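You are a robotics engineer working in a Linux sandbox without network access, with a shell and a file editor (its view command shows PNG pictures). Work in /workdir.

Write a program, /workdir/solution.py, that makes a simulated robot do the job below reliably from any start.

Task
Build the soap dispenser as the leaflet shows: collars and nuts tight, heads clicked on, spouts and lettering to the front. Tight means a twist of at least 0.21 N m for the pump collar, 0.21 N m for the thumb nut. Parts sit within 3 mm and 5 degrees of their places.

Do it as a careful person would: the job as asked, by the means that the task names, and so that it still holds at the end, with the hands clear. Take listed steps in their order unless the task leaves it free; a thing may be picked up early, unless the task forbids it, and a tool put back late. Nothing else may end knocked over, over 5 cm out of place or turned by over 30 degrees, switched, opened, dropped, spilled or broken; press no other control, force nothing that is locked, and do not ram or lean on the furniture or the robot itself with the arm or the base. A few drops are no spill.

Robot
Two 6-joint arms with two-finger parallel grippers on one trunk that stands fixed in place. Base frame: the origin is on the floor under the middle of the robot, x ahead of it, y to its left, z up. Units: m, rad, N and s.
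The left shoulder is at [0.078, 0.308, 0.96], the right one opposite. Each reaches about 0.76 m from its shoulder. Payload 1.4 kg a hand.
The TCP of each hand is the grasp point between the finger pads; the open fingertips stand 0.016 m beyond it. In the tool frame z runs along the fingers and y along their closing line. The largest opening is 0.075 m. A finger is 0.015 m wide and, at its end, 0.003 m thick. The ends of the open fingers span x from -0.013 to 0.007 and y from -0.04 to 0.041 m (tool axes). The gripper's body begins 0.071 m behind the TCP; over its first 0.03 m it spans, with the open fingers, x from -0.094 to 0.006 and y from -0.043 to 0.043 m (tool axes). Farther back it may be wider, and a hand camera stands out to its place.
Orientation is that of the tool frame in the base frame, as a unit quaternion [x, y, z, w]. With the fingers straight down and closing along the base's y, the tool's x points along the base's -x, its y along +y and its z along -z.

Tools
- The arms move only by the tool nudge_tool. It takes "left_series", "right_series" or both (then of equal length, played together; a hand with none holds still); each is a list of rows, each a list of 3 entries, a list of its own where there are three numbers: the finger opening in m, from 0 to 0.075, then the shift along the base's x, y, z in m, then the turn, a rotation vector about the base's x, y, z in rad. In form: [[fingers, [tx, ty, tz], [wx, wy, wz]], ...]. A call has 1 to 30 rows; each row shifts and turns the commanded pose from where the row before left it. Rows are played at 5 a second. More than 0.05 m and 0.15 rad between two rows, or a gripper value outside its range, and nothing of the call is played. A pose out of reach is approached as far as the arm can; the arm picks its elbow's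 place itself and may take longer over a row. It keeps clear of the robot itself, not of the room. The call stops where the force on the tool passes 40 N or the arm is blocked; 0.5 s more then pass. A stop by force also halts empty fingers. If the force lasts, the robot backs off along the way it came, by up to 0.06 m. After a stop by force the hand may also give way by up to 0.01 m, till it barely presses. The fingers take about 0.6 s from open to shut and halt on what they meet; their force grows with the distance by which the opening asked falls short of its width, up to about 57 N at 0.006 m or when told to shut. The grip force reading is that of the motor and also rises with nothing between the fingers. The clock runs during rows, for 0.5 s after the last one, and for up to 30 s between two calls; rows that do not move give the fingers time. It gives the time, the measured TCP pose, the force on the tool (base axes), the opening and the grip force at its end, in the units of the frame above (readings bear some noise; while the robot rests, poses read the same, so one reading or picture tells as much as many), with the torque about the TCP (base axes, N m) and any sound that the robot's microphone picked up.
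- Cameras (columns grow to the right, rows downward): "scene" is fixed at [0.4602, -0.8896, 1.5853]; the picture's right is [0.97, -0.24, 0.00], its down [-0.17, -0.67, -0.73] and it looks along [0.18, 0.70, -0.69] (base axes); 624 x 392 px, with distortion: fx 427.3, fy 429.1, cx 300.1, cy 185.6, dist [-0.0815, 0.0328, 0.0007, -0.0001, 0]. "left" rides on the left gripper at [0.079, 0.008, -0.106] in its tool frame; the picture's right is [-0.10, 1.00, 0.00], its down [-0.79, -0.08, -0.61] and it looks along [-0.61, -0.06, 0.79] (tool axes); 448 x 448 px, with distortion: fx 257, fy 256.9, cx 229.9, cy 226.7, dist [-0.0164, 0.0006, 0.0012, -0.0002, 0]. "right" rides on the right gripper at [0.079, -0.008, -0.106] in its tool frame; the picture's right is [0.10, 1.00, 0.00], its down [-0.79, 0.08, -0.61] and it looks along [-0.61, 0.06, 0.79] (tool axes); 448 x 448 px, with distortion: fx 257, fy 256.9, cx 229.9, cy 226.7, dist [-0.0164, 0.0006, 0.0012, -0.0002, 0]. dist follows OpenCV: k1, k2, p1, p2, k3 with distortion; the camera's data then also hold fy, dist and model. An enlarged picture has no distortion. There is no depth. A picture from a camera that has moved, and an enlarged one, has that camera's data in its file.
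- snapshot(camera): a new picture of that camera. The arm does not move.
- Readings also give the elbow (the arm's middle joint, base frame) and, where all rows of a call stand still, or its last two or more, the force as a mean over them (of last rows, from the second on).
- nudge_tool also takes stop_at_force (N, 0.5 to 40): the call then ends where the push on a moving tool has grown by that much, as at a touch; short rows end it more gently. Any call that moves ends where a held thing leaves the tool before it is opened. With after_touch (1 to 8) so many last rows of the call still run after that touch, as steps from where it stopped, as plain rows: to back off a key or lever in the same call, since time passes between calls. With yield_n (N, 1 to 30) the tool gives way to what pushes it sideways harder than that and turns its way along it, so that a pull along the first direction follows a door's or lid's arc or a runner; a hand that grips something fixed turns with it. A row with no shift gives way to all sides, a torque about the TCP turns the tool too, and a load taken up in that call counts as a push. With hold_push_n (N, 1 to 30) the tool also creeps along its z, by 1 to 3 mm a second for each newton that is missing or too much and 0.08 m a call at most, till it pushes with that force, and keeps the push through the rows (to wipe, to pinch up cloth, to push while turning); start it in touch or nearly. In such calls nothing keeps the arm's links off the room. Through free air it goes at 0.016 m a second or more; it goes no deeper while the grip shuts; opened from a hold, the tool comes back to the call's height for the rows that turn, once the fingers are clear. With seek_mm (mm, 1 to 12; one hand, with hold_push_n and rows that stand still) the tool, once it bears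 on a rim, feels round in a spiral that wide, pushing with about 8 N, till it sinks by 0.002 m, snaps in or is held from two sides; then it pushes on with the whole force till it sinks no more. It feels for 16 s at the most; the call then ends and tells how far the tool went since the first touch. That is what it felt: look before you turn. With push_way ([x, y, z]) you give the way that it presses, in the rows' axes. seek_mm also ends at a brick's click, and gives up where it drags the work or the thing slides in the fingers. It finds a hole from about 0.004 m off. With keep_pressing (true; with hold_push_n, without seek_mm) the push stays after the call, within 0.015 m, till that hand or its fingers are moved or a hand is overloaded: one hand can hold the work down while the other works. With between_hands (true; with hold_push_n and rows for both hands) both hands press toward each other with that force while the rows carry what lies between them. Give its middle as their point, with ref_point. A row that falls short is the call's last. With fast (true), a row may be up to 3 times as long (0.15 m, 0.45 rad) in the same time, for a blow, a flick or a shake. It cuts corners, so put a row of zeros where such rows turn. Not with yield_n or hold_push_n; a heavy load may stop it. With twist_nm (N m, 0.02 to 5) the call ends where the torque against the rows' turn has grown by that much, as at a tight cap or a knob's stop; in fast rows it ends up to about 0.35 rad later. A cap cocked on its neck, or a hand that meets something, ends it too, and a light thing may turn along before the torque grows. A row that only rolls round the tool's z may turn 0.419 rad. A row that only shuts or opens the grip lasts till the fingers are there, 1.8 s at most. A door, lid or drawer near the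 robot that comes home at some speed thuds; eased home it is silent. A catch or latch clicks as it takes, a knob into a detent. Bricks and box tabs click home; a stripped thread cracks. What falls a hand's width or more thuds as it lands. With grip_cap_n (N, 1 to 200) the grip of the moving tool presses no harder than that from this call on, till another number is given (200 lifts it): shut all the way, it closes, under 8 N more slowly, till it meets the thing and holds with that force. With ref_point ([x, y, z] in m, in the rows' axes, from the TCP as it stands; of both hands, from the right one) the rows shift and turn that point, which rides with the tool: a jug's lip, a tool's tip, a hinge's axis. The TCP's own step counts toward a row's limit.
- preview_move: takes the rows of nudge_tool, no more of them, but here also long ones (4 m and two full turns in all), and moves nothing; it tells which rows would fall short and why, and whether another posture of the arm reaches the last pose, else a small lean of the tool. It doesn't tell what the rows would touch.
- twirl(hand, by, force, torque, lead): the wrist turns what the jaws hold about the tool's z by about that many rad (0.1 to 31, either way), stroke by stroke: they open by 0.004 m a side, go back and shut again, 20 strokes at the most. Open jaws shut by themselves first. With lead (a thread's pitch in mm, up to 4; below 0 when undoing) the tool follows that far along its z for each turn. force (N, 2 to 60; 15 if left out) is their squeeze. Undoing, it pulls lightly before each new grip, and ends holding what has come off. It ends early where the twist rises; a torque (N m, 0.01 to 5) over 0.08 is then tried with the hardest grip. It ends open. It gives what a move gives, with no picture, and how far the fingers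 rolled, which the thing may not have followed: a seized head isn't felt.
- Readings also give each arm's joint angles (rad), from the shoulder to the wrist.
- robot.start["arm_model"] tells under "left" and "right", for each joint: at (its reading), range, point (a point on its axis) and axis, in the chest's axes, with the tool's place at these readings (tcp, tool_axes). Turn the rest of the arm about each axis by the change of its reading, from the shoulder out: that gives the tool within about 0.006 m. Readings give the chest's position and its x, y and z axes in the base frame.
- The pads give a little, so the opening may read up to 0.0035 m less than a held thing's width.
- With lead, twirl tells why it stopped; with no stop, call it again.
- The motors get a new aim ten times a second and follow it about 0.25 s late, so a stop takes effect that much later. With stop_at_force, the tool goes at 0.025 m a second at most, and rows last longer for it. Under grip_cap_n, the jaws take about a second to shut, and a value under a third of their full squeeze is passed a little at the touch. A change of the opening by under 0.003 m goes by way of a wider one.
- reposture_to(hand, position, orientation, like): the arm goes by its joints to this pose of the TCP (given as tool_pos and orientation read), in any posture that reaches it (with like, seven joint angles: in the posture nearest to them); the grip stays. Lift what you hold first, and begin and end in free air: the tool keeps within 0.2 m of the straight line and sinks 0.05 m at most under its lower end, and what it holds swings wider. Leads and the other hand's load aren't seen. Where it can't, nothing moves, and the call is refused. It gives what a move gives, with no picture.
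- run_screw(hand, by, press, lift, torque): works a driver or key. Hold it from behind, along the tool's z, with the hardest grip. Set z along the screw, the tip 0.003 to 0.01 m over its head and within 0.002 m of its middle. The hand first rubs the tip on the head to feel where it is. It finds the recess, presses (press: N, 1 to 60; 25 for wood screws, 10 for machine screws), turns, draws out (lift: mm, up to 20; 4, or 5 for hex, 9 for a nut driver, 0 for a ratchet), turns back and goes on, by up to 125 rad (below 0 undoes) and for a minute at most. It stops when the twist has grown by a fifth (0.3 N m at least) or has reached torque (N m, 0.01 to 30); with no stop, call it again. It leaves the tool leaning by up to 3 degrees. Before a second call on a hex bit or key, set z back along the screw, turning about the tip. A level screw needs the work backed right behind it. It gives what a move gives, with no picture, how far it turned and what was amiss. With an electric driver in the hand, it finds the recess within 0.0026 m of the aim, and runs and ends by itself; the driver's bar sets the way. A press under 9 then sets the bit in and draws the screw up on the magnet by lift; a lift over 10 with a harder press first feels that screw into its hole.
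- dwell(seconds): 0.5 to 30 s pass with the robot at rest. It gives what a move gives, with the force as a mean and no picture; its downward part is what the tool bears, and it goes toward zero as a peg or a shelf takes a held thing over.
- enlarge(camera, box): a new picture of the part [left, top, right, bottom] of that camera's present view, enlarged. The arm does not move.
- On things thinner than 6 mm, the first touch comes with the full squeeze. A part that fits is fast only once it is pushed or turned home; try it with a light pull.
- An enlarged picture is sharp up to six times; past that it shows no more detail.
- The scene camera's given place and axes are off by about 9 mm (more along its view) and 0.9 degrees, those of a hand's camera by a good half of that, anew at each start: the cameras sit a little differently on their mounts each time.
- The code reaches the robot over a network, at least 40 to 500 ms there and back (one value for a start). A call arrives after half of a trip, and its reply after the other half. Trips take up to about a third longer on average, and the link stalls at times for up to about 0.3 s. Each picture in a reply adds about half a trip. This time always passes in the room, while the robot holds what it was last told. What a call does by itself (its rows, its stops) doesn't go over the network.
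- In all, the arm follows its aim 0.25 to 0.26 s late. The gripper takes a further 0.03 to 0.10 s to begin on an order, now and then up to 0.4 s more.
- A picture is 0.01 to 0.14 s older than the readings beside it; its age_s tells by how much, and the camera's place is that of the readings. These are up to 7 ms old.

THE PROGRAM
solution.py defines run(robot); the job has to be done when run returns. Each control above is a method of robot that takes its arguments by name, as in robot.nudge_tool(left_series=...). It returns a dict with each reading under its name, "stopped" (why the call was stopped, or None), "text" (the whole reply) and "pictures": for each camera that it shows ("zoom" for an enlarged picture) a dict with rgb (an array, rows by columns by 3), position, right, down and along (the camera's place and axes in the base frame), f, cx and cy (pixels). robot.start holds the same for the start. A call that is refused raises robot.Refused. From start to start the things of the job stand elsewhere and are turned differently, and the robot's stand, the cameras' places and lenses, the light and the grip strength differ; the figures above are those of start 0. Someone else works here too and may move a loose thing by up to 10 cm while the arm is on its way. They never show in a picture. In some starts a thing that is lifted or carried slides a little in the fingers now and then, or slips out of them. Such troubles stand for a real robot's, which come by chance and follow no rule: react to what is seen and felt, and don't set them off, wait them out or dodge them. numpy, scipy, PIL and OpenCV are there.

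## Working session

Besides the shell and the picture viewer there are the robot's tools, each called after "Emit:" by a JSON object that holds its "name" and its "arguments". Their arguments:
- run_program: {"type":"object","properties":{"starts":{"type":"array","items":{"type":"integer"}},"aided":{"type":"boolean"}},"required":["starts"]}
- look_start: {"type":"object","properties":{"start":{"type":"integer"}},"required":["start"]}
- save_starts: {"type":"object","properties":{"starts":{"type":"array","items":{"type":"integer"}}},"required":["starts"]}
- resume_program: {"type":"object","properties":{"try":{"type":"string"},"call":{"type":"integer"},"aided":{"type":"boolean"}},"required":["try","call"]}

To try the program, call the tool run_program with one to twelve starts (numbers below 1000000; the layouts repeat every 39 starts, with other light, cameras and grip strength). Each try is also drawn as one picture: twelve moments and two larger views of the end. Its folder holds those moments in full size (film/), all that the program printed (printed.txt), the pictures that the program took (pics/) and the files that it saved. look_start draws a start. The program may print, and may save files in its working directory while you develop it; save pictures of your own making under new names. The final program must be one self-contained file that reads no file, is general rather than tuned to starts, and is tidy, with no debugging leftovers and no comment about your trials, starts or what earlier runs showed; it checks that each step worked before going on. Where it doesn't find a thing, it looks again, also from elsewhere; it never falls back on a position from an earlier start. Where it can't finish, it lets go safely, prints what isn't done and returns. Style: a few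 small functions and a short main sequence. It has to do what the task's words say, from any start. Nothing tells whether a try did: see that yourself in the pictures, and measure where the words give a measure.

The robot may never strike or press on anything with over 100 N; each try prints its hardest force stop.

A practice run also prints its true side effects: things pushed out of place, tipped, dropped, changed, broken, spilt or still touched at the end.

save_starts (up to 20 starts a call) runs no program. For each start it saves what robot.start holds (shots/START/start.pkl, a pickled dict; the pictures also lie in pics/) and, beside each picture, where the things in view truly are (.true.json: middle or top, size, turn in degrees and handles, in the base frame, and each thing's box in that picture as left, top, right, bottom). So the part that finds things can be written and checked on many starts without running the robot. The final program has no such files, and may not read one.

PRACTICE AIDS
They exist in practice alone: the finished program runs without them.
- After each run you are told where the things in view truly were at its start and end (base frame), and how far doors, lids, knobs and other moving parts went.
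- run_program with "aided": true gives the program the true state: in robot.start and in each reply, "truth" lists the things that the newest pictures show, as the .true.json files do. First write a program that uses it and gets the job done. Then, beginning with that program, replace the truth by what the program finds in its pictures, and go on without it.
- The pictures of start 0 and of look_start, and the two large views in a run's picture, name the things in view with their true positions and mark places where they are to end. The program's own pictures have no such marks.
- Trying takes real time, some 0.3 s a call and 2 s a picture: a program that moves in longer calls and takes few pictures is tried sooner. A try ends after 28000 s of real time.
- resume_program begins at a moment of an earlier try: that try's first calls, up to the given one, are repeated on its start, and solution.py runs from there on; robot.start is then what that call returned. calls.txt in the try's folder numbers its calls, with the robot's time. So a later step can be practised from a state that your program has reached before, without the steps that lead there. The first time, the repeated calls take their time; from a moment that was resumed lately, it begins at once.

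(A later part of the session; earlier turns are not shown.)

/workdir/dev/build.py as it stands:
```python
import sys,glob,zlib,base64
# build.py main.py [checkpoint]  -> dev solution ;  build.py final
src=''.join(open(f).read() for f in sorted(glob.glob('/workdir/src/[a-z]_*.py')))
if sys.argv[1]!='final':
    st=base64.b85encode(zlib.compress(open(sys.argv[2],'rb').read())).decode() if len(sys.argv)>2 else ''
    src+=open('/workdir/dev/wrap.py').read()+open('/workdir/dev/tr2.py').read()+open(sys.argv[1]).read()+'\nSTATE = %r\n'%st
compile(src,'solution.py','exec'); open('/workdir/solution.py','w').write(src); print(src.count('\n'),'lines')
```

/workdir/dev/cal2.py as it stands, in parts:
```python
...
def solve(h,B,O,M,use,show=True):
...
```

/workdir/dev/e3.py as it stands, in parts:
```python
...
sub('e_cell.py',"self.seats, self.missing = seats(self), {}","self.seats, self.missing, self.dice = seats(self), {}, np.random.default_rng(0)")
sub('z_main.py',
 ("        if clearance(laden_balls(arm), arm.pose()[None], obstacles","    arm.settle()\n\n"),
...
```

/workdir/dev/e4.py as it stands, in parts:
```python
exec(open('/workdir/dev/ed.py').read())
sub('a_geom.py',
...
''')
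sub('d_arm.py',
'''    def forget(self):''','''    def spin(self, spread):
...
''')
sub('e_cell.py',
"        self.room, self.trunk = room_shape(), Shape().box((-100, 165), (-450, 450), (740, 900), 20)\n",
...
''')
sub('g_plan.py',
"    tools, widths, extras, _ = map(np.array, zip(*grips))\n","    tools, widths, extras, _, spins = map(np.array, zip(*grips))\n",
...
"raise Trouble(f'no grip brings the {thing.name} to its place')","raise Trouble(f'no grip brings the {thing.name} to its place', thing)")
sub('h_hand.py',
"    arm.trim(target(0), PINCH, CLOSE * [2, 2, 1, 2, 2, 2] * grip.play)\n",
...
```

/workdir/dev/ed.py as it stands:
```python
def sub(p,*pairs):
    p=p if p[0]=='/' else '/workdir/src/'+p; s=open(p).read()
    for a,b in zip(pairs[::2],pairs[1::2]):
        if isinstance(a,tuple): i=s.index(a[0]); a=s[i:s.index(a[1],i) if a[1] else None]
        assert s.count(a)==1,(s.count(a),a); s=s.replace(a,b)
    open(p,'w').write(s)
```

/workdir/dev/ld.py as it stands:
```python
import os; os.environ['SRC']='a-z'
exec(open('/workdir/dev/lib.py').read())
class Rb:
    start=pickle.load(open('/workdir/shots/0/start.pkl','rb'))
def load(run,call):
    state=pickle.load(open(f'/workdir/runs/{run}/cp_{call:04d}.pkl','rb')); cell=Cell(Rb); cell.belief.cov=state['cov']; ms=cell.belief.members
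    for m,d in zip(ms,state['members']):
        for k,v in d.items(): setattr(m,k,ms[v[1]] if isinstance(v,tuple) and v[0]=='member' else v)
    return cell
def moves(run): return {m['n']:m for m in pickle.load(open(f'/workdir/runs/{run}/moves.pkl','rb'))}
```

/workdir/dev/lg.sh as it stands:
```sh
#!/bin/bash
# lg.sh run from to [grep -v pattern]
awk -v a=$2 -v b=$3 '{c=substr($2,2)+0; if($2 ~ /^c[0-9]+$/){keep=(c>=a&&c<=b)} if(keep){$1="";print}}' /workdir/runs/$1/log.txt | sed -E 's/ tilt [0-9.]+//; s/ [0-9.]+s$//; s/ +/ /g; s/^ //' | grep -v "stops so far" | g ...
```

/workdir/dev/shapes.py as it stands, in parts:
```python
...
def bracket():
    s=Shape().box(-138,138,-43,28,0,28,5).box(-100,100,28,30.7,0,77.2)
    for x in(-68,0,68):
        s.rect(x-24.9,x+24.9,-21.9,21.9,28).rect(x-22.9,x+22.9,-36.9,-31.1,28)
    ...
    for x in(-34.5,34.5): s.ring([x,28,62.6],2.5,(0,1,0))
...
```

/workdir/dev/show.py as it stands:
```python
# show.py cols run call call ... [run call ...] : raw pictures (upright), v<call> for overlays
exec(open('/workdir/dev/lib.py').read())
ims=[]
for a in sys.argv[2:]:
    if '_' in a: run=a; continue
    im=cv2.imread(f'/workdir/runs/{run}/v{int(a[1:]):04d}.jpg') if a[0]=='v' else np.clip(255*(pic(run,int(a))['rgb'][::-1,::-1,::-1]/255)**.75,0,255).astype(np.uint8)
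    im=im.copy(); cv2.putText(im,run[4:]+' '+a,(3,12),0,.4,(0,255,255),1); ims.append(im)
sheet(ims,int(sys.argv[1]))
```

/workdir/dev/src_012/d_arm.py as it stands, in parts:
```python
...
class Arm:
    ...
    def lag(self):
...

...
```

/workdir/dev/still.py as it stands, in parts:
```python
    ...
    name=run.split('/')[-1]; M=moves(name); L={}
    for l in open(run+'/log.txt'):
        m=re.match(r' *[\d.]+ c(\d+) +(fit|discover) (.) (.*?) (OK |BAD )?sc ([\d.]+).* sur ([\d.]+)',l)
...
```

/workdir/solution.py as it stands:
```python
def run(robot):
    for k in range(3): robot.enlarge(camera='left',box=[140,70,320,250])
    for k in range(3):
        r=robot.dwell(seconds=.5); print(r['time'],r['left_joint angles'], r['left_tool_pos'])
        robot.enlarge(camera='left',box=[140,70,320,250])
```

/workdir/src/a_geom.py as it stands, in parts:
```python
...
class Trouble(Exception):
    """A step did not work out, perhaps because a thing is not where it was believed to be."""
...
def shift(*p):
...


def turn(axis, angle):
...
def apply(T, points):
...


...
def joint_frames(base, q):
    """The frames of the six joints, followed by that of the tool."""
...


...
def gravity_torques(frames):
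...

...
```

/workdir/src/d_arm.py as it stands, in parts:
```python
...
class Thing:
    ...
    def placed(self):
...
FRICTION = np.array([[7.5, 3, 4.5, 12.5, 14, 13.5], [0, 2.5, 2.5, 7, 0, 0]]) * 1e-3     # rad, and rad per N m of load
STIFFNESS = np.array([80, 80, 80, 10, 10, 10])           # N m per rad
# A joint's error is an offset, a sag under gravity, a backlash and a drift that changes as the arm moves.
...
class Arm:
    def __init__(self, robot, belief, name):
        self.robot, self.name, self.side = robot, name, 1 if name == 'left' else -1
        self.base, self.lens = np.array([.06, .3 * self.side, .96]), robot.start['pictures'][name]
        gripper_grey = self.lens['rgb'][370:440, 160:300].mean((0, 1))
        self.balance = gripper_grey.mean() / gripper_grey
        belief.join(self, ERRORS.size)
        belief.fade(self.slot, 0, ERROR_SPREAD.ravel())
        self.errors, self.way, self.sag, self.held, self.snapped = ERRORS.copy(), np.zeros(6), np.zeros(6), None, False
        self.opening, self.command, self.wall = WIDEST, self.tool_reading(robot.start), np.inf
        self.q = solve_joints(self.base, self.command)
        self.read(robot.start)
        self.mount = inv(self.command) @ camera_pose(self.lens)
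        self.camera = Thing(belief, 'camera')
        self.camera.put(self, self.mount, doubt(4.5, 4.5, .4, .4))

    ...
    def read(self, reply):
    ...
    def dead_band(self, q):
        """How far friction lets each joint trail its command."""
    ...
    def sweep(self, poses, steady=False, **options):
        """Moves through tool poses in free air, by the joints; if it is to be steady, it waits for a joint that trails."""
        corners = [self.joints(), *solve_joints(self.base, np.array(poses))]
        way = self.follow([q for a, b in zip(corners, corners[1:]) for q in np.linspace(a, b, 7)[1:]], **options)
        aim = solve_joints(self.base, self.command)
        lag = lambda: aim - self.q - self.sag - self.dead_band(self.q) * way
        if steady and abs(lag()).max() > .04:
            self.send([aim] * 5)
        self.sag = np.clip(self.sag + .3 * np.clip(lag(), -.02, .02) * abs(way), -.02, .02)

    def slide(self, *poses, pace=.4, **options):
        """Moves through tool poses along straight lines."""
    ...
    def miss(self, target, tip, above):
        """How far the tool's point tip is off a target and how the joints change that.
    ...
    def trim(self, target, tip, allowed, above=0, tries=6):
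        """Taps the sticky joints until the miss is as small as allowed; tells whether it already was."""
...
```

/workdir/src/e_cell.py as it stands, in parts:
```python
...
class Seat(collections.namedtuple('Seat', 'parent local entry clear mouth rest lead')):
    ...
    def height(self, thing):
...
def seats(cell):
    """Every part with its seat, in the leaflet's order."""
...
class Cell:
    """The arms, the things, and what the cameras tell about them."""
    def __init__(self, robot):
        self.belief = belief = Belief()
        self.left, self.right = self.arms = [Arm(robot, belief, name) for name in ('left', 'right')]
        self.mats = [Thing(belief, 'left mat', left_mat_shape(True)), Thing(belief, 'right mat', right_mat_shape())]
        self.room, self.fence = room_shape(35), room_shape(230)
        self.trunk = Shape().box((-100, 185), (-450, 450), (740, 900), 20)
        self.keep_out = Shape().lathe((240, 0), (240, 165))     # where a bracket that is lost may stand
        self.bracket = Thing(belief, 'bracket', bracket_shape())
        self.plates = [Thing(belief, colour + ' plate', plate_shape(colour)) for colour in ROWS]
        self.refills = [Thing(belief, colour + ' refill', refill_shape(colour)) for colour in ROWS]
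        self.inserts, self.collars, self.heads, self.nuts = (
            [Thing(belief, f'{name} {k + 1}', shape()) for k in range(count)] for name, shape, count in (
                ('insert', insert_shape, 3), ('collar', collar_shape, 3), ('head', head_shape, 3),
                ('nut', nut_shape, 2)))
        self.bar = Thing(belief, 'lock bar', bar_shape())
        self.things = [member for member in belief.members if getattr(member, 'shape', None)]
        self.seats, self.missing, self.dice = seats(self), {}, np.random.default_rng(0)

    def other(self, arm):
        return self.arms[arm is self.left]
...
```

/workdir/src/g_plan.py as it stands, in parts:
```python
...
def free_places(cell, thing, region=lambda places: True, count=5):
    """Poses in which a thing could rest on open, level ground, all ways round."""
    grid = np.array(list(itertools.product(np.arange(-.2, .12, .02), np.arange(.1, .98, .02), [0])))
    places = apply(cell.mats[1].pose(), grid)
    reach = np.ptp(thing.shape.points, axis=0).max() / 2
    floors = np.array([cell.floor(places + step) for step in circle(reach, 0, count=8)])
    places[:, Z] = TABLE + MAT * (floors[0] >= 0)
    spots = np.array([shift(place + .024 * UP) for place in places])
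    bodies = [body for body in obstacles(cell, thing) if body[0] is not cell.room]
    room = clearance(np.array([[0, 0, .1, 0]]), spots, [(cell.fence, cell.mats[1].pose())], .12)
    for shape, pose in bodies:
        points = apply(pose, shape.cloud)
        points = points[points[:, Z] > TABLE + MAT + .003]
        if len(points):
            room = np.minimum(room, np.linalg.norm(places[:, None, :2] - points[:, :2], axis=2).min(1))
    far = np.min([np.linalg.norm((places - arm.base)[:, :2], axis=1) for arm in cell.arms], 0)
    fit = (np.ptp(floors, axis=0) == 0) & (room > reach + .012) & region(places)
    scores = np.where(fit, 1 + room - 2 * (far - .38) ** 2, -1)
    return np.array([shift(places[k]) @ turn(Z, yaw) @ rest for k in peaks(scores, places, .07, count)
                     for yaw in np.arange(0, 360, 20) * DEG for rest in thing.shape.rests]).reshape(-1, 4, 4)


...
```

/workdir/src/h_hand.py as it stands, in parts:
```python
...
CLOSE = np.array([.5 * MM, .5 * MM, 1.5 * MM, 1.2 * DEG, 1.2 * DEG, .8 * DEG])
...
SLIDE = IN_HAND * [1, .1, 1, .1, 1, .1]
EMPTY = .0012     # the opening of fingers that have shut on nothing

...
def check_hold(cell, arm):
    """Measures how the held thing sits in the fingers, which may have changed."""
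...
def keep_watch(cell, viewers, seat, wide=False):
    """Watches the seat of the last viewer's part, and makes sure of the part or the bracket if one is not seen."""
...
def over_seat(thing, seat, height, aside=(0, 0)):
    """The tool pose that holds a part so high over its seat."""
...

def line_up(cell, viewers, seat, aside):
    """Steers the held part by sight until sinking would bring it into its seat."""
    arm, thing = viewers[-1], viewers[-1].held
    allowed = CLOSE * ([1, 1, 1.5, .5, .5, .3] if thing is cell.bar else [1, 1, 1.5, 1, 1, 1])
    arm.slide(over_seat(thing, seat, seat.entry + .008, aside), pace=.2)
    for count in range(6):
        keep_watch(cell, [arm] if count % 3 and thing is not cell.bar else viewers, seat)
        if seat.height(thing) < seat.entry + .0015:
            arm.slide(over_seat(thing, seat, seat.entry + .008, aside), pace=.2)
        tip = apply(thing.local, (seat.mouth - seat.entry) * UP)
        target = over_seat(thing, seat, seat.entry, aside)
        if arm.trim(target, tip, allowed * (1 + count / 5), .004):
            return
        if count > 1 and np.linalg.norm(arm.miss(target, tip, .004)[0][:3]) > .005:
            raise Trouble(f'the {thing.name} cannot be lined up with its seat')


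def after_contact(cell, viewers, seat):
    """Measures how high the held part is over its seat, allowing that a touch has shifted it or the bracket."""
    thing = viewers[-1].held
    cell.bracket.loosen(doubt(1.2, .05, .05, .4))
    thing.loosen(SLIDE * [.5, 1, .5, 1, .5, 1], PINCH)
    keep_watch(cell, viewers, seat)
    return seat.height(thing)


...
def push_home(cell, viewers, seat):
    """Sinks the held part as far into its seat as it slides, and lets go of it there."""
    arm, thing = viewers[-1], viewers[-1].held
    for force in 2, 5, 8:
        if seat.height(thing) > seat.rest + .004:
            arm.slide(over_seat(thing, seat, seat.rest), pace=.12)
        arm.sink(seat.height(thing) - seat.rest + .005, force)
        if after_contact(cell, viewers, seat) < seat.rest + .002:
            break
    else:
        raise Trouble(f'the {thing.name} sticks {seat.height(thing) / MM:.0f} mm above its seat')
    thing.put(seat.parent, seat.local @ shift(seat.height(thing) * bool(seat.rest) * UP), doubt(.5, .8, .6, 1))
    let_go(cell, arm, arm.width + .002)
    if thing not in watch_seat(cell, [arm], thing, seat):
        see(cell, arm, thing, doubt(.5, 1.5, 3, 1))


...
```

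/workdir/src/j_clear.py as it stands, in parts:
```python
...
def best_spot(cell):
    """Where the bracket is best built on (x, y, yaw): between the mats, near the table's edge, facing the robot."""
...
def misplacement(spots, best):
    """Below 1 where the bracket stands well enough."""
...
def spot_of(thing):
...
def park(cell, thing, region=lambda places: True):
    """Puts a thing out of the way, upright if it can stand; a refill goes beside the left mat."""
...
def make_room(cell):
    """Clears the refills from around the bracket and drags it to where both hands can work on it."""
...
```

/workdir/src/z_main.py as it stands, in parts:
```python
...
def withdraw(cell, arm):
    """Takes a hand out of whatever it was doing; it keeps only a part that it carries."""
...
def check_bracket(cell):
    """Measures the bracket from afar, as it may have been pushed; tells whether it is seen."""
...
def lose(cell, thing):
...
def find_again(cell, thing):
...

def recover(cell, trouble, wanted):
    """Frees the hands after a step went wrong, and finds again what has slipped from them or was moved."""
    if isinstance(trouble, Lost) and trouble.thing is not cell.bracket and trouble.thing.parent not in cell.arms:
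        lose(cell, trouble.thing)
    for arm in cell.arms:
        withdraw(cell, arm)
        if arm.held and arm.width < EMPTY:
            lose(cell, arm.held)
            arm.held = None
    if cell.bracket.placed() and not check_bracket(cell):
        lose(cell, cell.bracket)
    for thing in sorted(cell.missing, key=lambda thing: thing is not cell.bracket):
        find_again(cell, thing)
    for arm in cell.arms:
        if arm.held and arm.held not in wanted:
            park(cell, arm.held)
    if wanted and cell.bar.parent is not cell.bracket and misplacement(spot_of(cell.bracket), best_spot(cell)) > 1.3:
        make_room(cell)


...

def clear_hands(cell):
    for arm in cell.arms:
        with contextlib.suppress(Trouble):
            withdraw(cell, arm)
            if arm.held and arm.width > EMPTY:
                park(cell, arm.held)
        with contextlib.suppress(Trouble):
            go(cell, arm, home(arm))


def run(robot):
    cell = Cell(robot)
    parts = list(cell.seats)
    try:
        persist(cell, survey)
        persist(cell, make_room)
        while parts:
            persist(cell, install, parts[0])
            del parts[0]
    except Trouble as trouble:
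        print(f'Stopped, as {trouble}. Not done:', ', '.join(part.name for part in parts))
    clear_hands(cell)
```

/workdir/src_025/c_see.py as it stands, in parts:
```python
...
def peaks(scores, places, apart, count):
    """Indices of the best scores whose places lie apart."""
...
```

```bash
cd /workdir && dev/lg.sh 025_start43 1100 1192 "fit |settle|withdraw|trim 0" 130 | sed -E "s/ sd \[[^]]*\]//; s/ T \[.*//; s/ true .*//" | head -30; dev/lg.sh 025_start43 1320 1400 "fit |settle|withdraw|trim 0" 130 | sed -E "s/ sd \[[^]]*\]//; s/ T \[.*//; s/ true .*//" | head -24; python3 dev/show.py 3 025_start43 v1286 v1287 v1319; ls runs/025_start43 | grep cp_ | tr '\n' ' '
```

```text
c1102 sink 6.4 4 False 8 moved (0.81 2.12 -4.51 | 0.57 1.33 0.28) F [-6.7, 2.1, 7.2]
c1104 SEAT nut 1 True (2.0 1.1 13.7 | 0.7 1.4 0.3)
c1107 SEAT nut 1 True (3.8 0.0 25.0 | -0.4 -0.4 0.3)
c1113 trim 6 (-2.09 -1.12 -6.75 | -0.32 -1.17 -0.28) -> (0.12 -1.19 -0.38 | -0.13 -1.55 -0.05)
c1114 SEAT nut 1 True (0.1 -0.0 18.2 | -0.0 1.1 -0.1)
c1120 trim 6 (0.66 -0.31 0.04 | -0.14 -1.64 0.08) -> (-0.58 -2.01 -0.26 | 0.01 -1.56 -0.27)
c1121 SEAT nut 1 True (2.4 1.0 18.9 | -0.3 0.9 0.1)
c1127 trim 6 (-1.52 -1.55 -0.70 | 0.03 -1.59 -0.15) -> (0.31 -0.79 1.24 | 0.35 -1.92 0.04)
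c1129 SEAT nut 1 True (-0.2 0.9 16.6 | -0.4 1.8 -0.1)
c1135 trim 6 (0.67 -1.07 1.60 | 0.38 -2.08 0.07) -> (0.56 -0.49 -1.41 | 0.27 -2.84 0.16)
c1136 SEAT nut 1 True (1.4 -0.2 19.8 | -0.4 2.1 -0.2)
c1142 trim 6 (-0.41 -0.39 -1.61 | 0.17 -2.86 0.22) -> (0.10 -0.87 -0.99 | 0.32 -2.99 0.15)
c1143 SEAT nut 1 True (1.0 0.4 18.9 | -0.4 2.3 -0.2)
c1149 trim 6 (-0.09 -0.88 -0.71 | 0.24 -3.00 0.15) -> (0.33 -2.56 0.32 | 0.37 -3.63 -0.06)
c1159 sink 6.5 4 False 10 moved (1.25 3.17 -4.83 | 0.49 0.92 0.56) F [-5.0, 0.7, 7.4]
c1161 SEAT nut 1 True (2.6 4.8 14.0 | 0.1 3.9 0.6)
c1164 SEAT nut 1 True (2.2 2.5 23.3 | -0.0 0.3 0.2)
c1170 trim 6 (0.86 -3.25 -5.08 | -0.57 -1.60 -0.16) -> (-0.35 -0.32 -0.46 | 0.29 -0.71 0.20)
c1171 SEAT nut 1 True (1.4 -1.3 18.3 | -0.5 0.3 -0.3)
c1177 trim 6 (0.50 0.94 -0.06 | 0.20 -0.83 0.30) -> (-1.50 -3.76 0.12 | 0.99 -1.00 -0.04)
c1178 SEAT nut 1 True (5.0 4.1 18.6 | -1.0 0.6 0.1)
c1184 trim 6 (-2.57 -4.68 -0.35 | 0.79 -1.13 -0.08) -> (0.03 -0.99 -0.22 | 0.63 -1.12 0.57)
c1186 SEAT nut 1 True (1.8 -0.6 18.8 | -1.0 0.6 -0.8)
c1320 SEAT nut 1 True (2.4 2.0 14.0 | -2.3 4.3 0.1)
c1320 TROUBLE in enter the nut 1 does not go into its seat
c1320 FAILED nut 1 : the nut 1 does not go into its seat
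c1320 recover
c1325 grip 69.3 -> 69.1 0N
c1326 check_bracket
c1329 plan nut 1 left w26 z10 yaw 1 pitch 16 slack 0.01 -> yaw -25 pitch 29 slack 0.86 final
c1329 enter left
c1331 post_observer left
c1334 SEAT nut 1 True (-2.3 -1.7 29.4 | -0.9 -1.7 0.0)
c1337 SEAT nut 1 True (0.9 0.7 22.4 | -0.1 -0.1 0.1)
c1343 trim 6 (0.58 -1.39 -4.20 | -0.51 -1.08 -0.11) -> (0.83 -0.84 -0.46 | -0.30 -1.05 -0.12)
c1344 SEAT nut 1 True (-0.3 -0.0 18.5 | 0.1 0.5 0.1)
c1347 trim 3 (1.10 -0.32 -0.30 | -0.31 -1.11 -0.08) -> (0.35 0.53 -0.79 | -0.24 -0.87 -0.10)
c1348 SEAT nut 1 True (1.3 -0.9 19.0 | -0.1 0.1 0.0)
c1350 sink 7.6 4 True 2 moved (-1.48 0.85 -7.70 | 0.59 1.06 0.01) F [-3.8, 1.7, -0.4]
c1350 push_home
c1356 sink 7.3 2 False 6 moved (-0.40 0.83 -4.16 | 0.36 0.75 0.05) F [-5.9, 1.2, 4.7]
c1358 SEAT nut 1 True (-0.2 0.0 7.6 | 0.4 1.1 -0.0)
c1358 let_go left
c1360 grip 40.4 -> 40.5 0N
c1363 SEAT nut 1 True (0.0 0.0 7.6 | 0.0 0.1 -0.0)
c1363 screw_down nut 1
c1369 trim 2 (-0.07 -0.04 -3.59 | 0.14 0.11 0.06) -> (0.56 -0.31 -0.28 | 0.35 -0.09 -0.09)
cp_0084.pkl cp_0172.pkl cp_0214.pkl cp_0258.pkl cp_0311.pkl cp_0365.pkl cp_0416.pkl cp_0459.pkl cp_0542.pkl cp_0605.pkl cp_0646.pkl cp_0792.pkl cp_0890.pkl cp_0990.pkl cp_1041.pkl cp_1444.pkl cp_1601.pkl cp_1655.pkl cp_1702.pkl cp_1759.pkl cp_1767.pkl 
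```

View /workdir/dev/v.png

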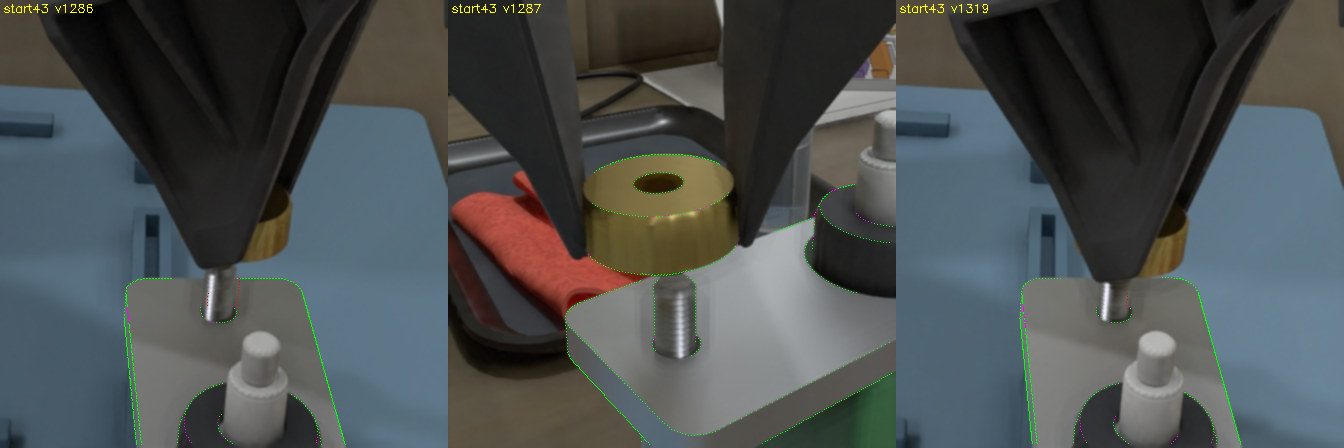

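```bash
cd /workdir && cat > dev/t43.py <<'EOF'
exec(open('/workdir/dev/ld.py').read())
np.set_printoptions(precision=1,suppress=True,linewidth=200)
M=moves('025_start43')
print(M[1110]['q']*1e0, np.round(M[1110]['q'],2).tolist())
for a,b in((1107,1128),(1271,1286)):
  for n in range(a,b):
    if n in M and M[n]['arm']=='left':
        p=max(k for k in M if k<n and M[k]['arm']=='left'); m=M[n]
        print(n,'cmd-q_before',(m['lag']+m['q']-M[p]['q']-m['sag'])*1e3,'moved',(m['q']-M[p]['q'])*1e3,m['force'])
print(M[1110]['sag']*1e3)
EOF
python3 dev/t43.py
```

```text
[-0.4  0.1  0.4 -1.   0.   0.1] [-0.43, 0.13, 0.44, -1.03, 0.04, 0.06]
1108 cmd-q_before [-2.9 14.2  0.4  3.6 -3.8 -1.1] moved [ 2.8 14.  -1.6 11.6  1.2 -1.4] [-2.9, 0.8, -2.0]
1109 cmd-q_before [ -4.6   5.3   4.1 -10.3  -4.1   0. ] moved [ 1.   5.2 -2.9 -1.4 -4.7  0.2] [-2.1, -0.1, -1.3]
1110 cmd-q_before [-3.4  2.8  2.3 -4.1 -3.9 -0.4] moved [ 0.9  1.5 -0.1 -0.  -2.7 -0.2] [-2.9, 0.0, -2.2]
1111 cmd-q_before [-2.8  1.9  1.6 -3.2 -3.2 -0.4] moved [-2.8  1.5  0.2  0.3  0.3  0.7] [-1.7, 0.6, -1.5]
1112 cmd-q_before [-1.9  1.   0.9 -3.  -2.9 -0.6] moved [ 0.6 -1.1  2.3 -1.6 -2.2 -0.1] [-0.2, -0.4, -1.7]
1113 cmd-q_before [-1.6  0.6  0.6 -3.3 -2.1 -0.6] moved [ 0.9 -0.1  0.1  0.  -0.9 -2.8] [1.1, -2.3, -0.2]
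1115 cmd-q_before [ 0.1  2.5 -2.6 -2.1  0.1 -0.5] moved [-0.4  1.2 -1.5  0.8  2.  -0.1] [-3.1, -0.2, -2.7]
1116 cmd-q_before [-0.6  0.   0.2 -4.2 -0.3  0.2] moved [ 1.   0.9  0.7 -2.2 -2.3 -0.5] [-2.3, -0.2, -1.2]
1117 cmd-q_before [-0.5 -0.2  0.1 -2.9  0.5  0.2] moved [ 1.2 -0.6  0.4 -1.8  0.4  0.7] [0.3, -0.9, -1.0]
1118 cmd-q_before [-0.6 -0.2  0.2 -1.6 -0.3 -0. ] moved [ 1.5  0.3 -0.7  0.4 -0.7 -1.3] [-1.6, 0.1, -2.2]
1119 cmd-q_before [-0.9 -0.1  0.2 -1.4 -1.8  0.5] moved [ 5.7 -2.  -1.6  1.  -3.1 -1. ] [-1.1, -0.3, -2.4]
1120 cmd-q_before [-3.8  0.4  1.  -1.6 -4.5  0.6] moved [-2.7 -0.9  1.  -0.   1.2  2.4] [-1.3, -0.2, -0.9]
1122 cmd-q_before [-0.9  2.6 -2.1  3.4 -8.2 -0.2] moved [ 0.7  1.4 -1.3  9.4 -4.5  0.8] [-1.3, 0.2, -2.1]
1123 cmd-q_before [-2.1  0.4  0.4 -6.9 -3.6 -0.2] moved [-0.2  0.9  0.3 -1.1  0.1  0.1] [-0.6, -0.4, -0.8]
1124 cmd-q_before [-2.   0.2  0.3 -6.  -3.7 -0.2] moved [ 1.8 -0.3  0.7 -3.2 -4.6 -2.8] [1.4, -0.6, -0.2]
1125 cmd-q_before [-1.2  0.1  0.2 -3.5 -2.3  0.6] moved [-1.6  0.9 -0.3 -0.1  2.6  1. ] [-2.1, 0.7, -1.0]
1126 cmd-q_before [-1.3  0.1  0.2 -3.1 -2.9  0.4] moved [ 1.5 -0.  -1.5  2.5 -4.9 -0.3] [-0.9, 0.4, -0.3]
1127 cmd-q_before [-1.   0.3  0.2 -4.  -0.4  0.1] moved [-0.8  5.4  1.8 -3.   1.3  0.5] [-2.9, 0.8, -3.4]
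1271 cmd-q_before [-8.6 -1.5  2.8 -3.3  0.4  2.4] moved [-0.8  0.5 -0.5  0.1  0.4  0.7] [0.1, -1.0, -1.3]
1273 cmd-q_before [-2.2  1.6 -1.9  3.5 -4.9  0.7] moved [ 5.9  0.2  0.3 13.9 -3.4 -2.1] [-1.3, -0.3, -0.7]
1274 cmd-q_before [ -6.3  -0.9   1.6 -14.1   0.4   2.9] moved [ -0.1   0.1  -0.5 -10.    0.9   1.4] [-0.3, -0.2, -1.8]
1275 cmd-q_before [-4.8 -0.3  1.1 -3.5 -3.6  1.5] moved [-0.6  0.2 -0.6  0.5  0.2  0.5] [-0.1, -1.4, -1.1]
1276 cmd-q_before [-4.5 -0.2  1.1 -3.3 -3.8  1. ] moved [ 0.4 -1.9  1.1 -0.2 -4.   0.5] [0.0, -0.8, -1.3]
1277 cmd-q_before [-3.2  0.5  0.8 -3.9 -2.8  0.3] moved [ 2.4 -0.3  0.5 -0.7 -3.  -1.7] [-1.7, 0.3, -2.2]
1278 cmd-q_before [-4.5  0.5  1.  -4.1 -2.   1. ] moved [-0.2  2.5 -1.  -3.4  1.   2. ] [-2.3, 0.3, -2.1]
1280 cmd-q_before [-4.5  2.7 -2.9  4.6 -8.5  1.3] moved [ 0.9  0.7 -2.9  6.5 -7.9 -1. ] [-3.0, 0.3, -2.2]
1281 cmd-q_before [-3.5  0.3  0.6 -2.3 -4.1  2. ] moved [ 3.5  1.7  1.1 -1.4 -3.5 -0.7] [-1.6, 0.0, -1.7]
1282 cmd-q_before [-5.8 -0.4  0.8 -2.5 -3.2  2.2] moved [-0.  -0.   0.3 -1.2 -3.8  0.9] [-1.3, 0.5, -1.3]
1283 cmd-q_before [-3.7 -0.2  0.4 -1.3 -3.6  1.2] moved [ 6.   0.3 -0.7  0.2 -3.6 -0.7] [-4.0, 0.5, -1.9]
1284 cmd-q_before [-9.4 -0.5  1.3 -1.7 -0.7  1.5] moved [ 0.8  0.2 -0.6  0.3  0.1  1.2] [-2.0, -0.5, -2.6]
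1285 cmd-q_before [-10.5  -0.5   1.5  -1.7  -0.2   0.7] moved [-1.2 -5.8  4.2 -1.5 -3.8 -2.4] [-2.0, -0.1, -2.2]
[  5.8  -4.8 -12.8   6.6   0.1  -3. ]
```

```bash
cd /workdir && cat > dev/t43.py <<'EOF'
exec(open('/workdir/dev/ld.py').read())
np.set_printoptions(precision=1,suppress=True,linewidth=200)
cell=Cell(Rb)
for run in ['025_start43','025_start42','025_start55','025_start47']:
  M=moves(run)
  for arm in cell.arms:
    ms=[m for n,m in sorted(M.items()) if m['arm']==arm.name]; R=[]
    for p,m,nx in zip(ms,ms[1:],ms[2:]):
        if (nx['sag']!=m['sag']).any() and abs(m['q']-p['q']).max()>.1:
            R.append((m['n'],m['lag']*1e3,np.where(nx['sag']!=m['sag'],m['way'],0),m['sag']*1e3,arm.dead_band(m['q'])*1e3,m['held']))
    L,W,S,D=(np.array([r[k] for r in R]) for k in (1,2,3,4))
    fr=[(np.median(L[W[:,j]>0,j])-np.median(L[W[:,j]<0,j]))/2 for j in range(6)]; bi=[(np.median(L[W[:,j]>0,j])+np.median(L[W[:,j]<0,j]))/2 for j in range(6)]
    print(run,arm.name,len(R),'friction',np.array(fr),'model',np.median(D,0),'bias',np.array(bi),'sd sag',S.std(0))
    if run[-2:]=='43' and arm.name=='left':
        for r in R:
            if 950<r[0]<1340: print('   ',r[0],r[1],r[2],r[3],r[5])
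EOF
python3 dev/t43.py
```

```text
025_start43 left 99 friction [ 3.2 15.1 18.2 14.  14.4 16.1] model [ 7.5 19.  17.4 15.2 14.  13.5] bias [  0.2   7.8 -10.3   3.2   3.5  -0.1] sd sag [4.2 3.6 3.6 4.1 3.3 3.1]
    992 [-4.4 16.   0.  -1.  18.6 13.2] [-1.  1.  1. -1.  1.  1.] [  3.5   0.2 -11.8   5.1   2.   -2.4] None
    1001 [  3.4  16.8 -38.3 -10.  -20.  -27.2] [-1.  1. -1. -1. -1. -1.] [  3.4   0.2 -12.6   7.1   2.8  -1.8] lock bar
    1043 [  4.9  21.2  23.1 -14.8  -8.7   5.4] [-1.  1.  1. -1. -1.  1.] [  5.6  -3.4 -15.    6.2   0.1  -5.4] None
    1060 [  2.7 -17.8   7.8  21.6  20.   19.5] [ 1. -1.  1.  1.  1.  1.] [ 7.7 -6.9 -9.3  5.3  1.7 -6.2] None
    1062 [-3.  29.  -3.3  1.1 17.3 17.3] [-1.  1.  1. -1.  1.  1.] [ 3.9 -5.1 -9.8  5.1  3.  -2.5] None
    1076 [  2.5  16.6   8.1 -17.4   7.1   5.1] [-1.  1.  1. -1.  1.  1.] [  4.1  -5.8 -13.6   9.3   3.1  -0.6] nut 1
    1327 [ -1.3 -11.4 -23.6  14.9  15.4 -10.4] [ 1. -1. -1.  1.  1. -1.] [  5.8  -4.8 -12.8   6.6   0.1  -3. ] nut 1
    1330 [ -2.5  16.4   7.3 -16.4  11.7  12.7] [-1.  1.  1. -1.  1.  1.] [  1.5  -3.5 -10.9   4.5   0.5  -1.1] nut 1
025_start43 right 89 friction [ 7.4 17.6 16.  14.  14.6 10.5] model [ 7.5 20.9 17.3 15.5 14.  13.5] bias [-1.2 -2.1  2.3 -2.3  1.5  0.7] sd sag [2.2 4.  5.9 4.  2.4 2.3]
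025_start42 left 103 friction [ 7.5 19.7 16.1 15.9 11.7 12.5] model [ 7.5 22.3 17.6 15.4 14.  13.5] bias [ 1.2  0.3 -2.7 -1.1  0.7  0.7] sd sag [1.3 1.9 4.3 3.4 2.5 1.5]
025_start42 right 97 friction [ 7.4 18.9 14.1 12.4 10.3 14.5] model [ 7.5 24.2 17.4 15.8 14.  13.5] bias [ 0.3  0.4 -0.3 -3.3  0.7 -0.7] sd sag [1.9 2.3 5.3 5.  2.3 2.5]
025_start55 left 60 friction [ 7.2 16.5 16.8 15.4 13.6 14.5] model [ 7.5 25.6 17.7 16.1 14.  13.5] bias [ 1.5  3.2 -0.5 -3.6 -2.5 -1.3] sd sag [1.8 2.8 5.2 3.  1.5 2.1]
025_start55 right 118 friction [ 6.  22.1 15.5 15.3 10.5 13.4] model [ 7.5 28.  17.2 15.1 14.  13.5] bias [ 0.5 -0.9  1.8 -4.4  1.6 -0.3] sd sag [2.  2.5 3.9 3.6 2.6 2.4]
025_start47 left 104 friction [ 6.3 21.8 18.5 13.1 11.6 14.9] model [ 7.5 20.5 17.6 16.3 14.  13.5] bias [-1.5  0.4 -0.7 -3.4  2.   3.6] sd sag [2.3 2.6 4.8 4.8 5.  3.5]
025_start47 right 73 friction [ 7.8 15.2 12.7 15.7 11.8 14.2] model [ 7.5 22.  17.4 15.8 14.  13.5] bias [ 1.4 -1.8 -1.  -0.3  1.5  0.6] sd sag [2.6 5.  5.8 2.6 1.8 1.8]
```

```bash
cd /workdir && cat > dev/sagfit.py <<'EOF'
exec(open('/workdir/dev/ld.py').read())
import glob
np.set_printoptions(precision=1,suppress=True,linewidth=200)
cell=Cell(Rb); D=[]
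for run in sorted(glob.glob('/workdir/runs/025_start*')):
  M=moves(run.split('/')[-1])
  for arm in cell.arms:
    ms=[m for n,m in sorted(M.items()) if m['arm']==arm.name]; R=[]
    for p,m,nx in zip(ms,ms[1:],ms[2:]):
        if (nx['sag']!=m['sag']).any():
            R.append((m['lag']*1e3,np.where(nx['sag']!=m['sag'],m['way'],0),m['sag']*1e3,arm.dead_band(m['q'])*1e3,gravity_torques(joint_frames(arm.base,m['q'])),m['q']-p['q'],np.full(6,2 if 'refill' in str(m['held']) else 1 if 'bar' in str(m['held']) else 0)))
    D.append(np.array(R))
pickle.dump(D,open('/workdir/dev/sag.pkl','wb'))
EOF
python3 dev/sagfit.py; cat > dev/sagfit2.py <<'EOF'
import pickle,numpy as np
np.set_printoptions(precision=2,suppress=True,linewidth=200)
D=pickle.load(open('/workdir/dev/sag.pkl','rb'))
def rob(e): e=np.array(e); return np.sqrt(np.mean(np.clip(e,-12,12)**2))
for j in range(6):
    cur=[];zero=[];TH=[];res=[];big=[]
    for R in D:
        L,W,S,B,G,Q,H=R[:,:,j].swapaxes(0,1); m=W!=0
        cur+=list((L-S-B*W)[m]); zero+=list((L-B*W)[m])
        if m.sum()<40: continue
        m&=abs(L-B*W)<25
        A=np.c_[np.ones(len(L)),G-np.mean(np.concatenate([r[:,4,j] for r in D])),B*W,H==2][m]; y=(L-B*W)[m]
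        th=np.linalg.solve(A.T@A+np.diag([.1,.1,.1,.3]),A.T@y); TH.append(th); res+=list(y-A@th)
    print('J%d'%(j+1),'zero %.1f cur %.1f fit %.1f'%(rob(zero),rob(cur),rob(res)),'mean',np.mean(TH,0),'sd',np.std(TH,0),'G mean %.2f sd %.2f'%(np.mean(np.concatenate([r[:,4,j] for r in D])),np.std(np.concatenate([r[:,4,j] for r in D]))))
EOF
python3 dev/sagfit2.py
```

```text
J1 zero 4.4 cur 4.2 fit 4.0 mean [ 0.12  0.   -0.06  1.5 ] sd [1.62 0.   0.18 2.53] G mean 0.00 sd 0.00
J2 zero 6.5 cur 5.0 fit 4.5 mean [-4.19 -0.38 -0.04  0.86] sd [1.62 0.39 0.05 1.69] G mean 7.36 sd 3.00
J3 zero 7.1 cur 6.5 fit 6.3 mean [-1.3  -0.71 -0.09 -1.43] sd [2.78 3.1  0.09 3.19] G mean 5.34 sd 0.37
J4 zero 6.2 cur 5.8 fit 5.7 mean [-0.44 -1.22 -0.07  0.4 ] sd [2.12 5.06 0.08 2.51] G mean 0.43 sd 0.34
J5 zero 5.0 cur 4.8 fit 3.2 mean [  0.87 -19.46  -0.13   0.07] sd [0.92 8.6  0.1  1.99] G mean -0.03 sd 0.14
J6 zero 5.1 cur 4.8 fit 4.5 mean [-0.29  0.    0.   -0.18] sd [2.15 0.   0.1  2.6 ] G mean -0.00 sd 0.00
```

```bash
cd /workdir && cat > dev/e5.py <<'EOF'
exec(open('/workdir/dev/ed.py').read())
sub('d_arm.py',
"STIFFNESS =","SAG, SAG_GAIN = np.array([0, -4, -1, 0, 0, 0]) * 1e-3, np.array([0, .15, .15, .12, .15, 0])     # command less reading at rest\nSTIFFNESS =",
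"ERRORS.copy(), np.zeros(6), np.zeros(6), None, False","ERRORS.copy(), np.zeros(6), SAG, None, False",
"self.sag = np.clip(self.sag + .3 * np.clip(lag(), -.02, .02) * abs(way), -.02, .02)","self.sag = self.sag + SAG_GAIN * np.clip(lag(), -.012, .012) * abs(way)")
sub('g_plan.py',
'''    return np.array([shift(places[k]) @ turn(Z, yaw) @ rest for k in peaks(scores, places, .07, count)
                     for yaw in np.arange(0, 360, 20) * DEG for rest in thing.shape.rests]).reshape(-1, 4, 4)
''','''    rests = [rest @ spin for rest in thing.shape.rests for spin in thing.shape.turns[::2 if rest[Z, Z] < .9 else 99]]
    return np.array([shift(places[k]) @ turn(Z, yaw) @ rest for k in peaks(scores, places, .07, count)
                     for yaw in np.arange(0, 360, 20) * DEG for rest in rests]).reshape(-1, 4, 4)
''')
sub('h_hand.py',
('def line_up','def after_contact'),
'''def line_up(cell, viewers, seat, rim, hover, aside=(0, 0)):
    """Steers the held part by sight, hovering over the height of a rim, until sinking would bring it past that."""
    arm, thing = viewers[-1], viewers[-1].held
    allowed = CLOSE * ([1, 1, 1.5, .5, .5, .3] if thing is cell.bar else [1, 1, 1.5, 1, 1, 1])
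    arm.slide(over_seat(thing, seat, rim + 2 * hover, aside), pace=.2)
    for count in range(6):
        keep_watch(cell, [arm] if count % 3 and thing is not cell.bar else viewers, seat)
        if seat.height(thing) < rim + .4 * hover:
            arm.slide(over_seat(thing, seat, rim + 2 * hover, aside), pace=.2)
        target, tip = over_seat(thing, seat, rim, aside), apply(thing.local, (seat.mouth - rim) * UP)
        if arm.trim(target, tip, allowed * (1 + count / 5), hover):
            return
        if count > 1 and np.linalg.norm(arm.miss(target, tip, hover)[0][:3]) > .005:
            raise Trouble(f'the {thing.name} cannot be lined up with its seat')


''',
"line_up(cell, viewers, seat, aside)","line_up(cell, viewers, seat, seat.entry, .004, aside)",
'''    for force in 2, 5, 8:
        if seat.height(thing) > seat.rest + .004:
''','''    for force in 2, 4, 6, 8:
        if force > 2 and thing in cell.collars and seat.height(thing) > NECK_RIM - .001:
            line_up(cell, viewers, seat, NECK_RIM, .0022)
        if seat.height(thing) > seat.rest + .004 and not seat.lead:
''',
"EMPTY = .0012","NECK_RIM = .012     # a collar that is off centre lands on the bottle's neck so high over its seat\nEMPTY = .0012")
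sub('z_main.py',
('def recover','def clear_hands'),
'''def recover(cell, suspects, wanted, keep):
    """Frees the hands after a step went wrong, and finds again what has slipped from them or may have moved."""
    for arm in cell.arms:
        withdraw(cell, arm)
        if arm.held and arm.width < EMPTY:
            lose(cell, arm.held)
            arm.held = None
    for thing in suspects:
        if thing and thing.placed() and thing is not cell.bracket and thing.parent not in cell.arms:
            lose(cell, thing)
    if cell.bracket.placed() and not check_bracket(cell):
        lose(cell, cell.bracket)
    for thing in sorted(cell.missing, key=lambda thing: thing is not cell.bracket):
        find_again(cell, thing)
    for arm in cell.arms:
        if arm.held and not (keep and arm.held in wanted):
            park(cell, arm.held)
    if wanted and cell.bar.parent is not cell.bracket and misplacement(spot_of(cell.bracket), best_spot(cell)) > 1.3:
        make_room(cell)


def persist(cell, step, *things):
    """Does a step, and after trouble recovers and goes on with it from where things then are."""
    trouble, stands = None, all(thing.shape.rests[0][Z, Z] > .9 for thing in things)
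    for count in range(8):
        try:
            if trouble:
                suspects = [getattr(trouble, 'thing', None), *(thing for thing in things if not thing.parent)]
                recover(cell, suspects, things, keep=count % (2 if stands else 5) > 0)
            return step(cell, *things)
        except cell.troubles as problem:
            trouble = problem
    raise trouble


''',
'''        with contextlib.suppress(Trouble):
            withdraw(cell, arm)''','''        with contextlib.suppress(*cell.troubles):
            withdraw(cell, arm)''',
'''        with contextlib.suppress(Trouble):
            go(''','''        with contextlib.suppress(*cell.troubles):
            go(''',
"    except Trouble as trouble:\n        print","    except cell.troubles as trouble:\n        print")
sub('e_cell.py',
"        self.seats, self.missing, self.dice = seats(self), {}, np.random.default_rng(0)\n",
"        self.seats, self.missing, self.dice = seats(self), {}, np.random.default_rng(0)\n        self.troubles = Trouble, robot.Refused, ValueError\n")
EOF
python3 dev/e5.py; sed -i 's/^class Rb:/class Rb:\n    Refused=KeyError/' dev/ld.py; grep -n "Refused" dev/mock.py dev/lib.py | head; grep -n "def set_down" -A14 src/h_hand.py
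```

```text
dev/mock.py:8:    class Refused(Exception): pass
84:def set_down(cell, arm, pose):
85-    """Stands or lays the held thing on the table."""
86-    thing = arm.held
87-    target = lambda height: shift(height * UP) @ pose @ inv(thing.local)
88-    go(cell, arm, target(.025))
89-    with contextlib.suppress(*[Lost] * (arm.width > EMPTY)):
90-        check_hold(cell, arm)
91-    arm.slide(target(.004), pace=.15)
92-    arm.sink(.02, 2)
93-    thing.put(None, shift(*(thing.pose() - pose)[:2, 3], 0) @ pose, doubt(2, 1, 1, 2))
94-    let_go(cell, arm, arm.width + .01)
95-    see(cell, arm, thing, doubt(4, .2, .2, 4))
96-
97-
98-def post_observer(cell, arm, points):
```

```bash
cd /workdir && python3 - <<'EOF'
exec(open('/workdir/dev/ed.py').read())
sub('h_hand.py','''    with contextlib.suppress(*[Lost] * (arm.width > EMPTY)):
        check_hold(cell, arm)
''','''    try:
        check_hold(cell, arm)
    except Lost:
        if arm.width < EMPTY:
            raise
''')
EOF
grep -H "FAILED" runs/02[0-7]_start*/log.txt | grep -E "lost sight" | sed -E 's/runs\///; s/\/log.txt//; s/ +/ /g' | cut -c1-100; ls runs/025_start43 | grep -v -E "^v[0-9]|^cp_"; cat runs/025_start43/printed.txt
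```

```text
022_start41: 996.7 c597 FAILED collar 1 : lost sight of the collar 1
022_start42:1401.0 c827 FAILED collar 1 : lost sight of the collar 1
022_start43: 296.9 c119 FAILED make_room : lost sight of the bracket
022_start46:1052.0 c616 FAILED insert 3 : lost sight of the insert 3
025_start40: 880.1 c478 FAILED green refill : lost sight of the bracket
025_start42:2606.5 c1592 FAILED nut 2 : lost sight of the nut 2
025_start52:1227.0 c843 FAILED purple refill : lost sight of the purple refill
025_start52:1252.2 c857 FAILED purple refill : lost sight of the purple refill
025_start52:1275.3 c870 FAILED purple refill : lost sight of the purple refill
025_start52:1299.0 c884 FAILED purple refill : lost sight of the purple refill
025_start55:1598.1 c1012 FAILED nut 1 : lost sight of the nut 1
calls.txt
film
film.png
fits.pkl
log.txt
moves.pkl
pics
printed.txt
solution.py
c1052 nut 1: the fingers do not get around the nut 1
c1320 nut 1: the nut 1 does not go into its seat
t 3266 calls 1767 real 4323
```

```bash
cd /workdir && python3 dev/build.py dev/m7.py && sed -n 1,60p dev/mock.py | cut -c1-220
```

```text
2339 lines
"""python3 dev/mock.py LAYOUT [seed]: runs solution.py against a kinematic stand-in (no contacts)."""
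import sys,os,json,pickle
lay=int(sys.argv[1]); out='/workdir/dev/mock%d'%lay; os.system(f'rm -rf {out}; mkdir -p {out}'); os.chdir(out)
exec(compile(open('/workdir/solution.py').read(),'solution.py','exec'))
rng=np.random.default_rng(int(sys.argv[2]) if len(sys.argv)>2 else lay)
RGB={'green':(50,130,70),'purple':(120,85,160),'orange':(190,110,25),'gold':(170,150,50),'blue':(70,110,140),'grey':(170,170,170),'black':(18,18,18),None:(30,30,30)}
class Mock:
    class Refused(Exception): pass
    def __init__(s):
        s.start=pickle.load(open(f'/workdir/shots/{lay%20}/start.pkl','rb')); T={}
        for c in('scene','left','right'):
            for t in json.load(open(f'/workdir/shots/{lay%20}/pics/000_{c}.true.json'))['things']: T[t['name'],tuple(t['centre'])]=t
        g=lambda n:sorted([t for t in T.values() if n in t['name']],key=lambda t:t['centre'][1]); P=lambda t,z:shift(*t['centre'][:2],z)@turn(Z,(t['yaw']+90)*DEG)
        R=P(g('insert')[1],.758); L=P(g('lock')[0],.758); s.things=[['rmat',right_mat_shape(),R],['lmat',left_mat_shape(),L],['bracket',bracket_shape(),P(g('bracket')[0],.75)@shift(.006,0,0)],['bar',bar_shape(),L@shift(0
        for k,c in zip((1,0,-1),('orange','green','purple')):
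            s.things+=[['plate '+c,plate_shape(c),L@shift(.075,.09*k,0)],['insert',insert_shape(),R@shift(0,.062*k,.004)],['collar',collar_shape(),R@shift(-.067,.07*k,0)],['head',head_shape(),R@shift(-.125,.07*k,0)]]
            if k: s.things.append(['nut',nut_shape(),R@shift(-.2,.035*k,0)])
            t=g({'green':'shampoo','purple':'conditioner','orange':'body wash'}[c]+' refill')[0]; sh=refill_shape(c)
            if t['tilt']>45 or lay>=20 and rng.random()<.6:
                p=P(t,.75 if t['tilt']>45 else t['centre'][2]-.062)@(turn(Z,rng.uniform(0,7)) if lay>=20 else np.eye(4))@sh.rests[2 if t['centre'][2]>.773 else 1]
            else: p=P(t,t['centre'][2]-.062)
            s.things.append(['refill '+c,sh,p])
        s.t=0; s.A={}
        for n,y in(('left',.3),('right',-.3)):
            a=s.A[n]=type('A',(),{})(); a.base=np.array([.06,y,.96]); a.cmd=shift(s.start[n+'_tool_pos']); a.cmd[:3,:3]=Rotation.from_quat(s.start[n+'_orientation']).as_matrix()
            a.q=solve_joints(a.base,a.cmd); a.off=rng.normal(0,.025,6); a.mount=inv(a.cmd)@camera_pose(s.start['pictures'][n]); a.true=nudged(a.mount,rng.normal(0,1,6)*doubt(4,4,.3,.3)); a.w=.075; a.held=None; a.band=np.
    def tool(s,a): return joint_frames(a.base,a.q+a.off+(ERRORS[1]*gravity_torques(joint_frames(a.base,a.q)))+ERRORS[2]*a.way)[-1]
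    def reply(s,**k):
        r=dict(time=s.t,stopped=None,text='',pictures={}); r.update(k)
        for n,a in s.A.items():
            F=joint_frames(a.base,a.q); T=F[-1]; w=-np.linalg.solve(joint_twists(F,T[:3,3]).T,STIFFNESS*(solve_joints(a.base,a.cmd)-a.q))
            r.update({n+'_tool_pos':T[:3,3],n+'_orientation':Rotation.from_matrix(T[:3,:3]).as_quat(),n+'_gripper_width':a.w,n+'_gripper_force':57*bool(a.held),n+'_joint angles':[0]*7,n+'_force':w[:3],n+'_ft_torque':w[3:
        return r
    def nudge_tool(s,left_series=None,right_series=None,**k):
        for n,rows in(('left',left_series),('right',right_series)):
            a=s.A[n]; hit={}
            for w,d,r in rows or ():
                assert 0<=w<=.075 and np.linalg.norm(d)<.0501*(3 if k.get('fast') else 1) and len(rows)<=30
                a.cmd=nudged(a.cmd,np.r_[d,r]); c=solve_joints(a.base,a.cmd); q=np.clip(a.q,c-a.band,c+a.band); q=a.q+(q-a.q)*(.42 if len(rows)==3 else 1); a.way=np.where(q!=a.q,np.sign(q-a.q),a.way); a.q=q; s.t+=.2; T=s
                if a.held and w>a.w: s.drop(a.held[0]); a.held=None
                if a.held: a.held[0][2]=T@a.held[1]; continue
                for th in s.things[2:] if w<a.w else ():
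                    p=apply(inv(T)@th[2],np.r_[th[1].cloud,th[1].points]); p=p[(abs(p[:,0]+3)<11)&(p[:,2]<16)&(p[:,2]>-8)&(abs(p[:,1])<a.w/2+.001)] if 0 else p[(abs(p[:,0]+.003)<.011)&(p[:,2]<.016)&(p[:,2]>-.008)&(abs(p[
                    if len(p) and np.ptp(p[:,1])>w:
                        w=np.ptp(p[:,1]); a.held=th,shift(0,-(p[:,1].max()+p[:,1].min())/2,0)@inv(T)@th[2]; th[2]=T@a.held[1]; break
                a.w=w
                for th in s.things:
                    c=clearance(hand_balls(a.w),T[None],[th[1:]])[0]
                    if c<-.002 and not(a.held and a.held[0] is th): hit[th[0]]=min(hit.get(th[0],0),c)
            if hit: say('MOCK HIT',hit)
        s.t+=.8; return s.reply()
    def reposture_to(s,hand,position,orientation,like):
        a=s.A[hand]; a.cmd=shift(position); a.cmd[:3,:3]=Rotation.from_quat(orientation).as_matrix(); return s.reply()
    def dwell(s,seconds): s.t+=seconds; return s.reply()
    def drop(s,th):
        say('MOCK released',th[0],fmt(inv(s.things[2][2])@th[2]),'world',fmt(th[2]))
        low=apply(th[2],th[1].points)[:,2].min()
        if low<.775 and s.things[2][1].distance(apply(inv(s.things[2][2])@th[2],th[1].middle()[None]*[1,1,0]))[0]>.003 or th[0]=='bracket':
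            rest=max((r@u for r in th[1].rests for u in th[1].turns),key=lambda r:r[2,:3]@th[2][2,:3]); c=apply(th[2],th[1].middle()); on=any(m[1].distance(apply(inv(m[2]),np.r_[c[:2],.755][None]))[0]<0 for m in s.things
            T=turn(Z,heading(th[2]@inv(rest)))@rest; T[:2,3]+=(c-apply(T,th[1].middle()))[:2]; T[2,3]+=.75+.008*on; th[2]=T
```

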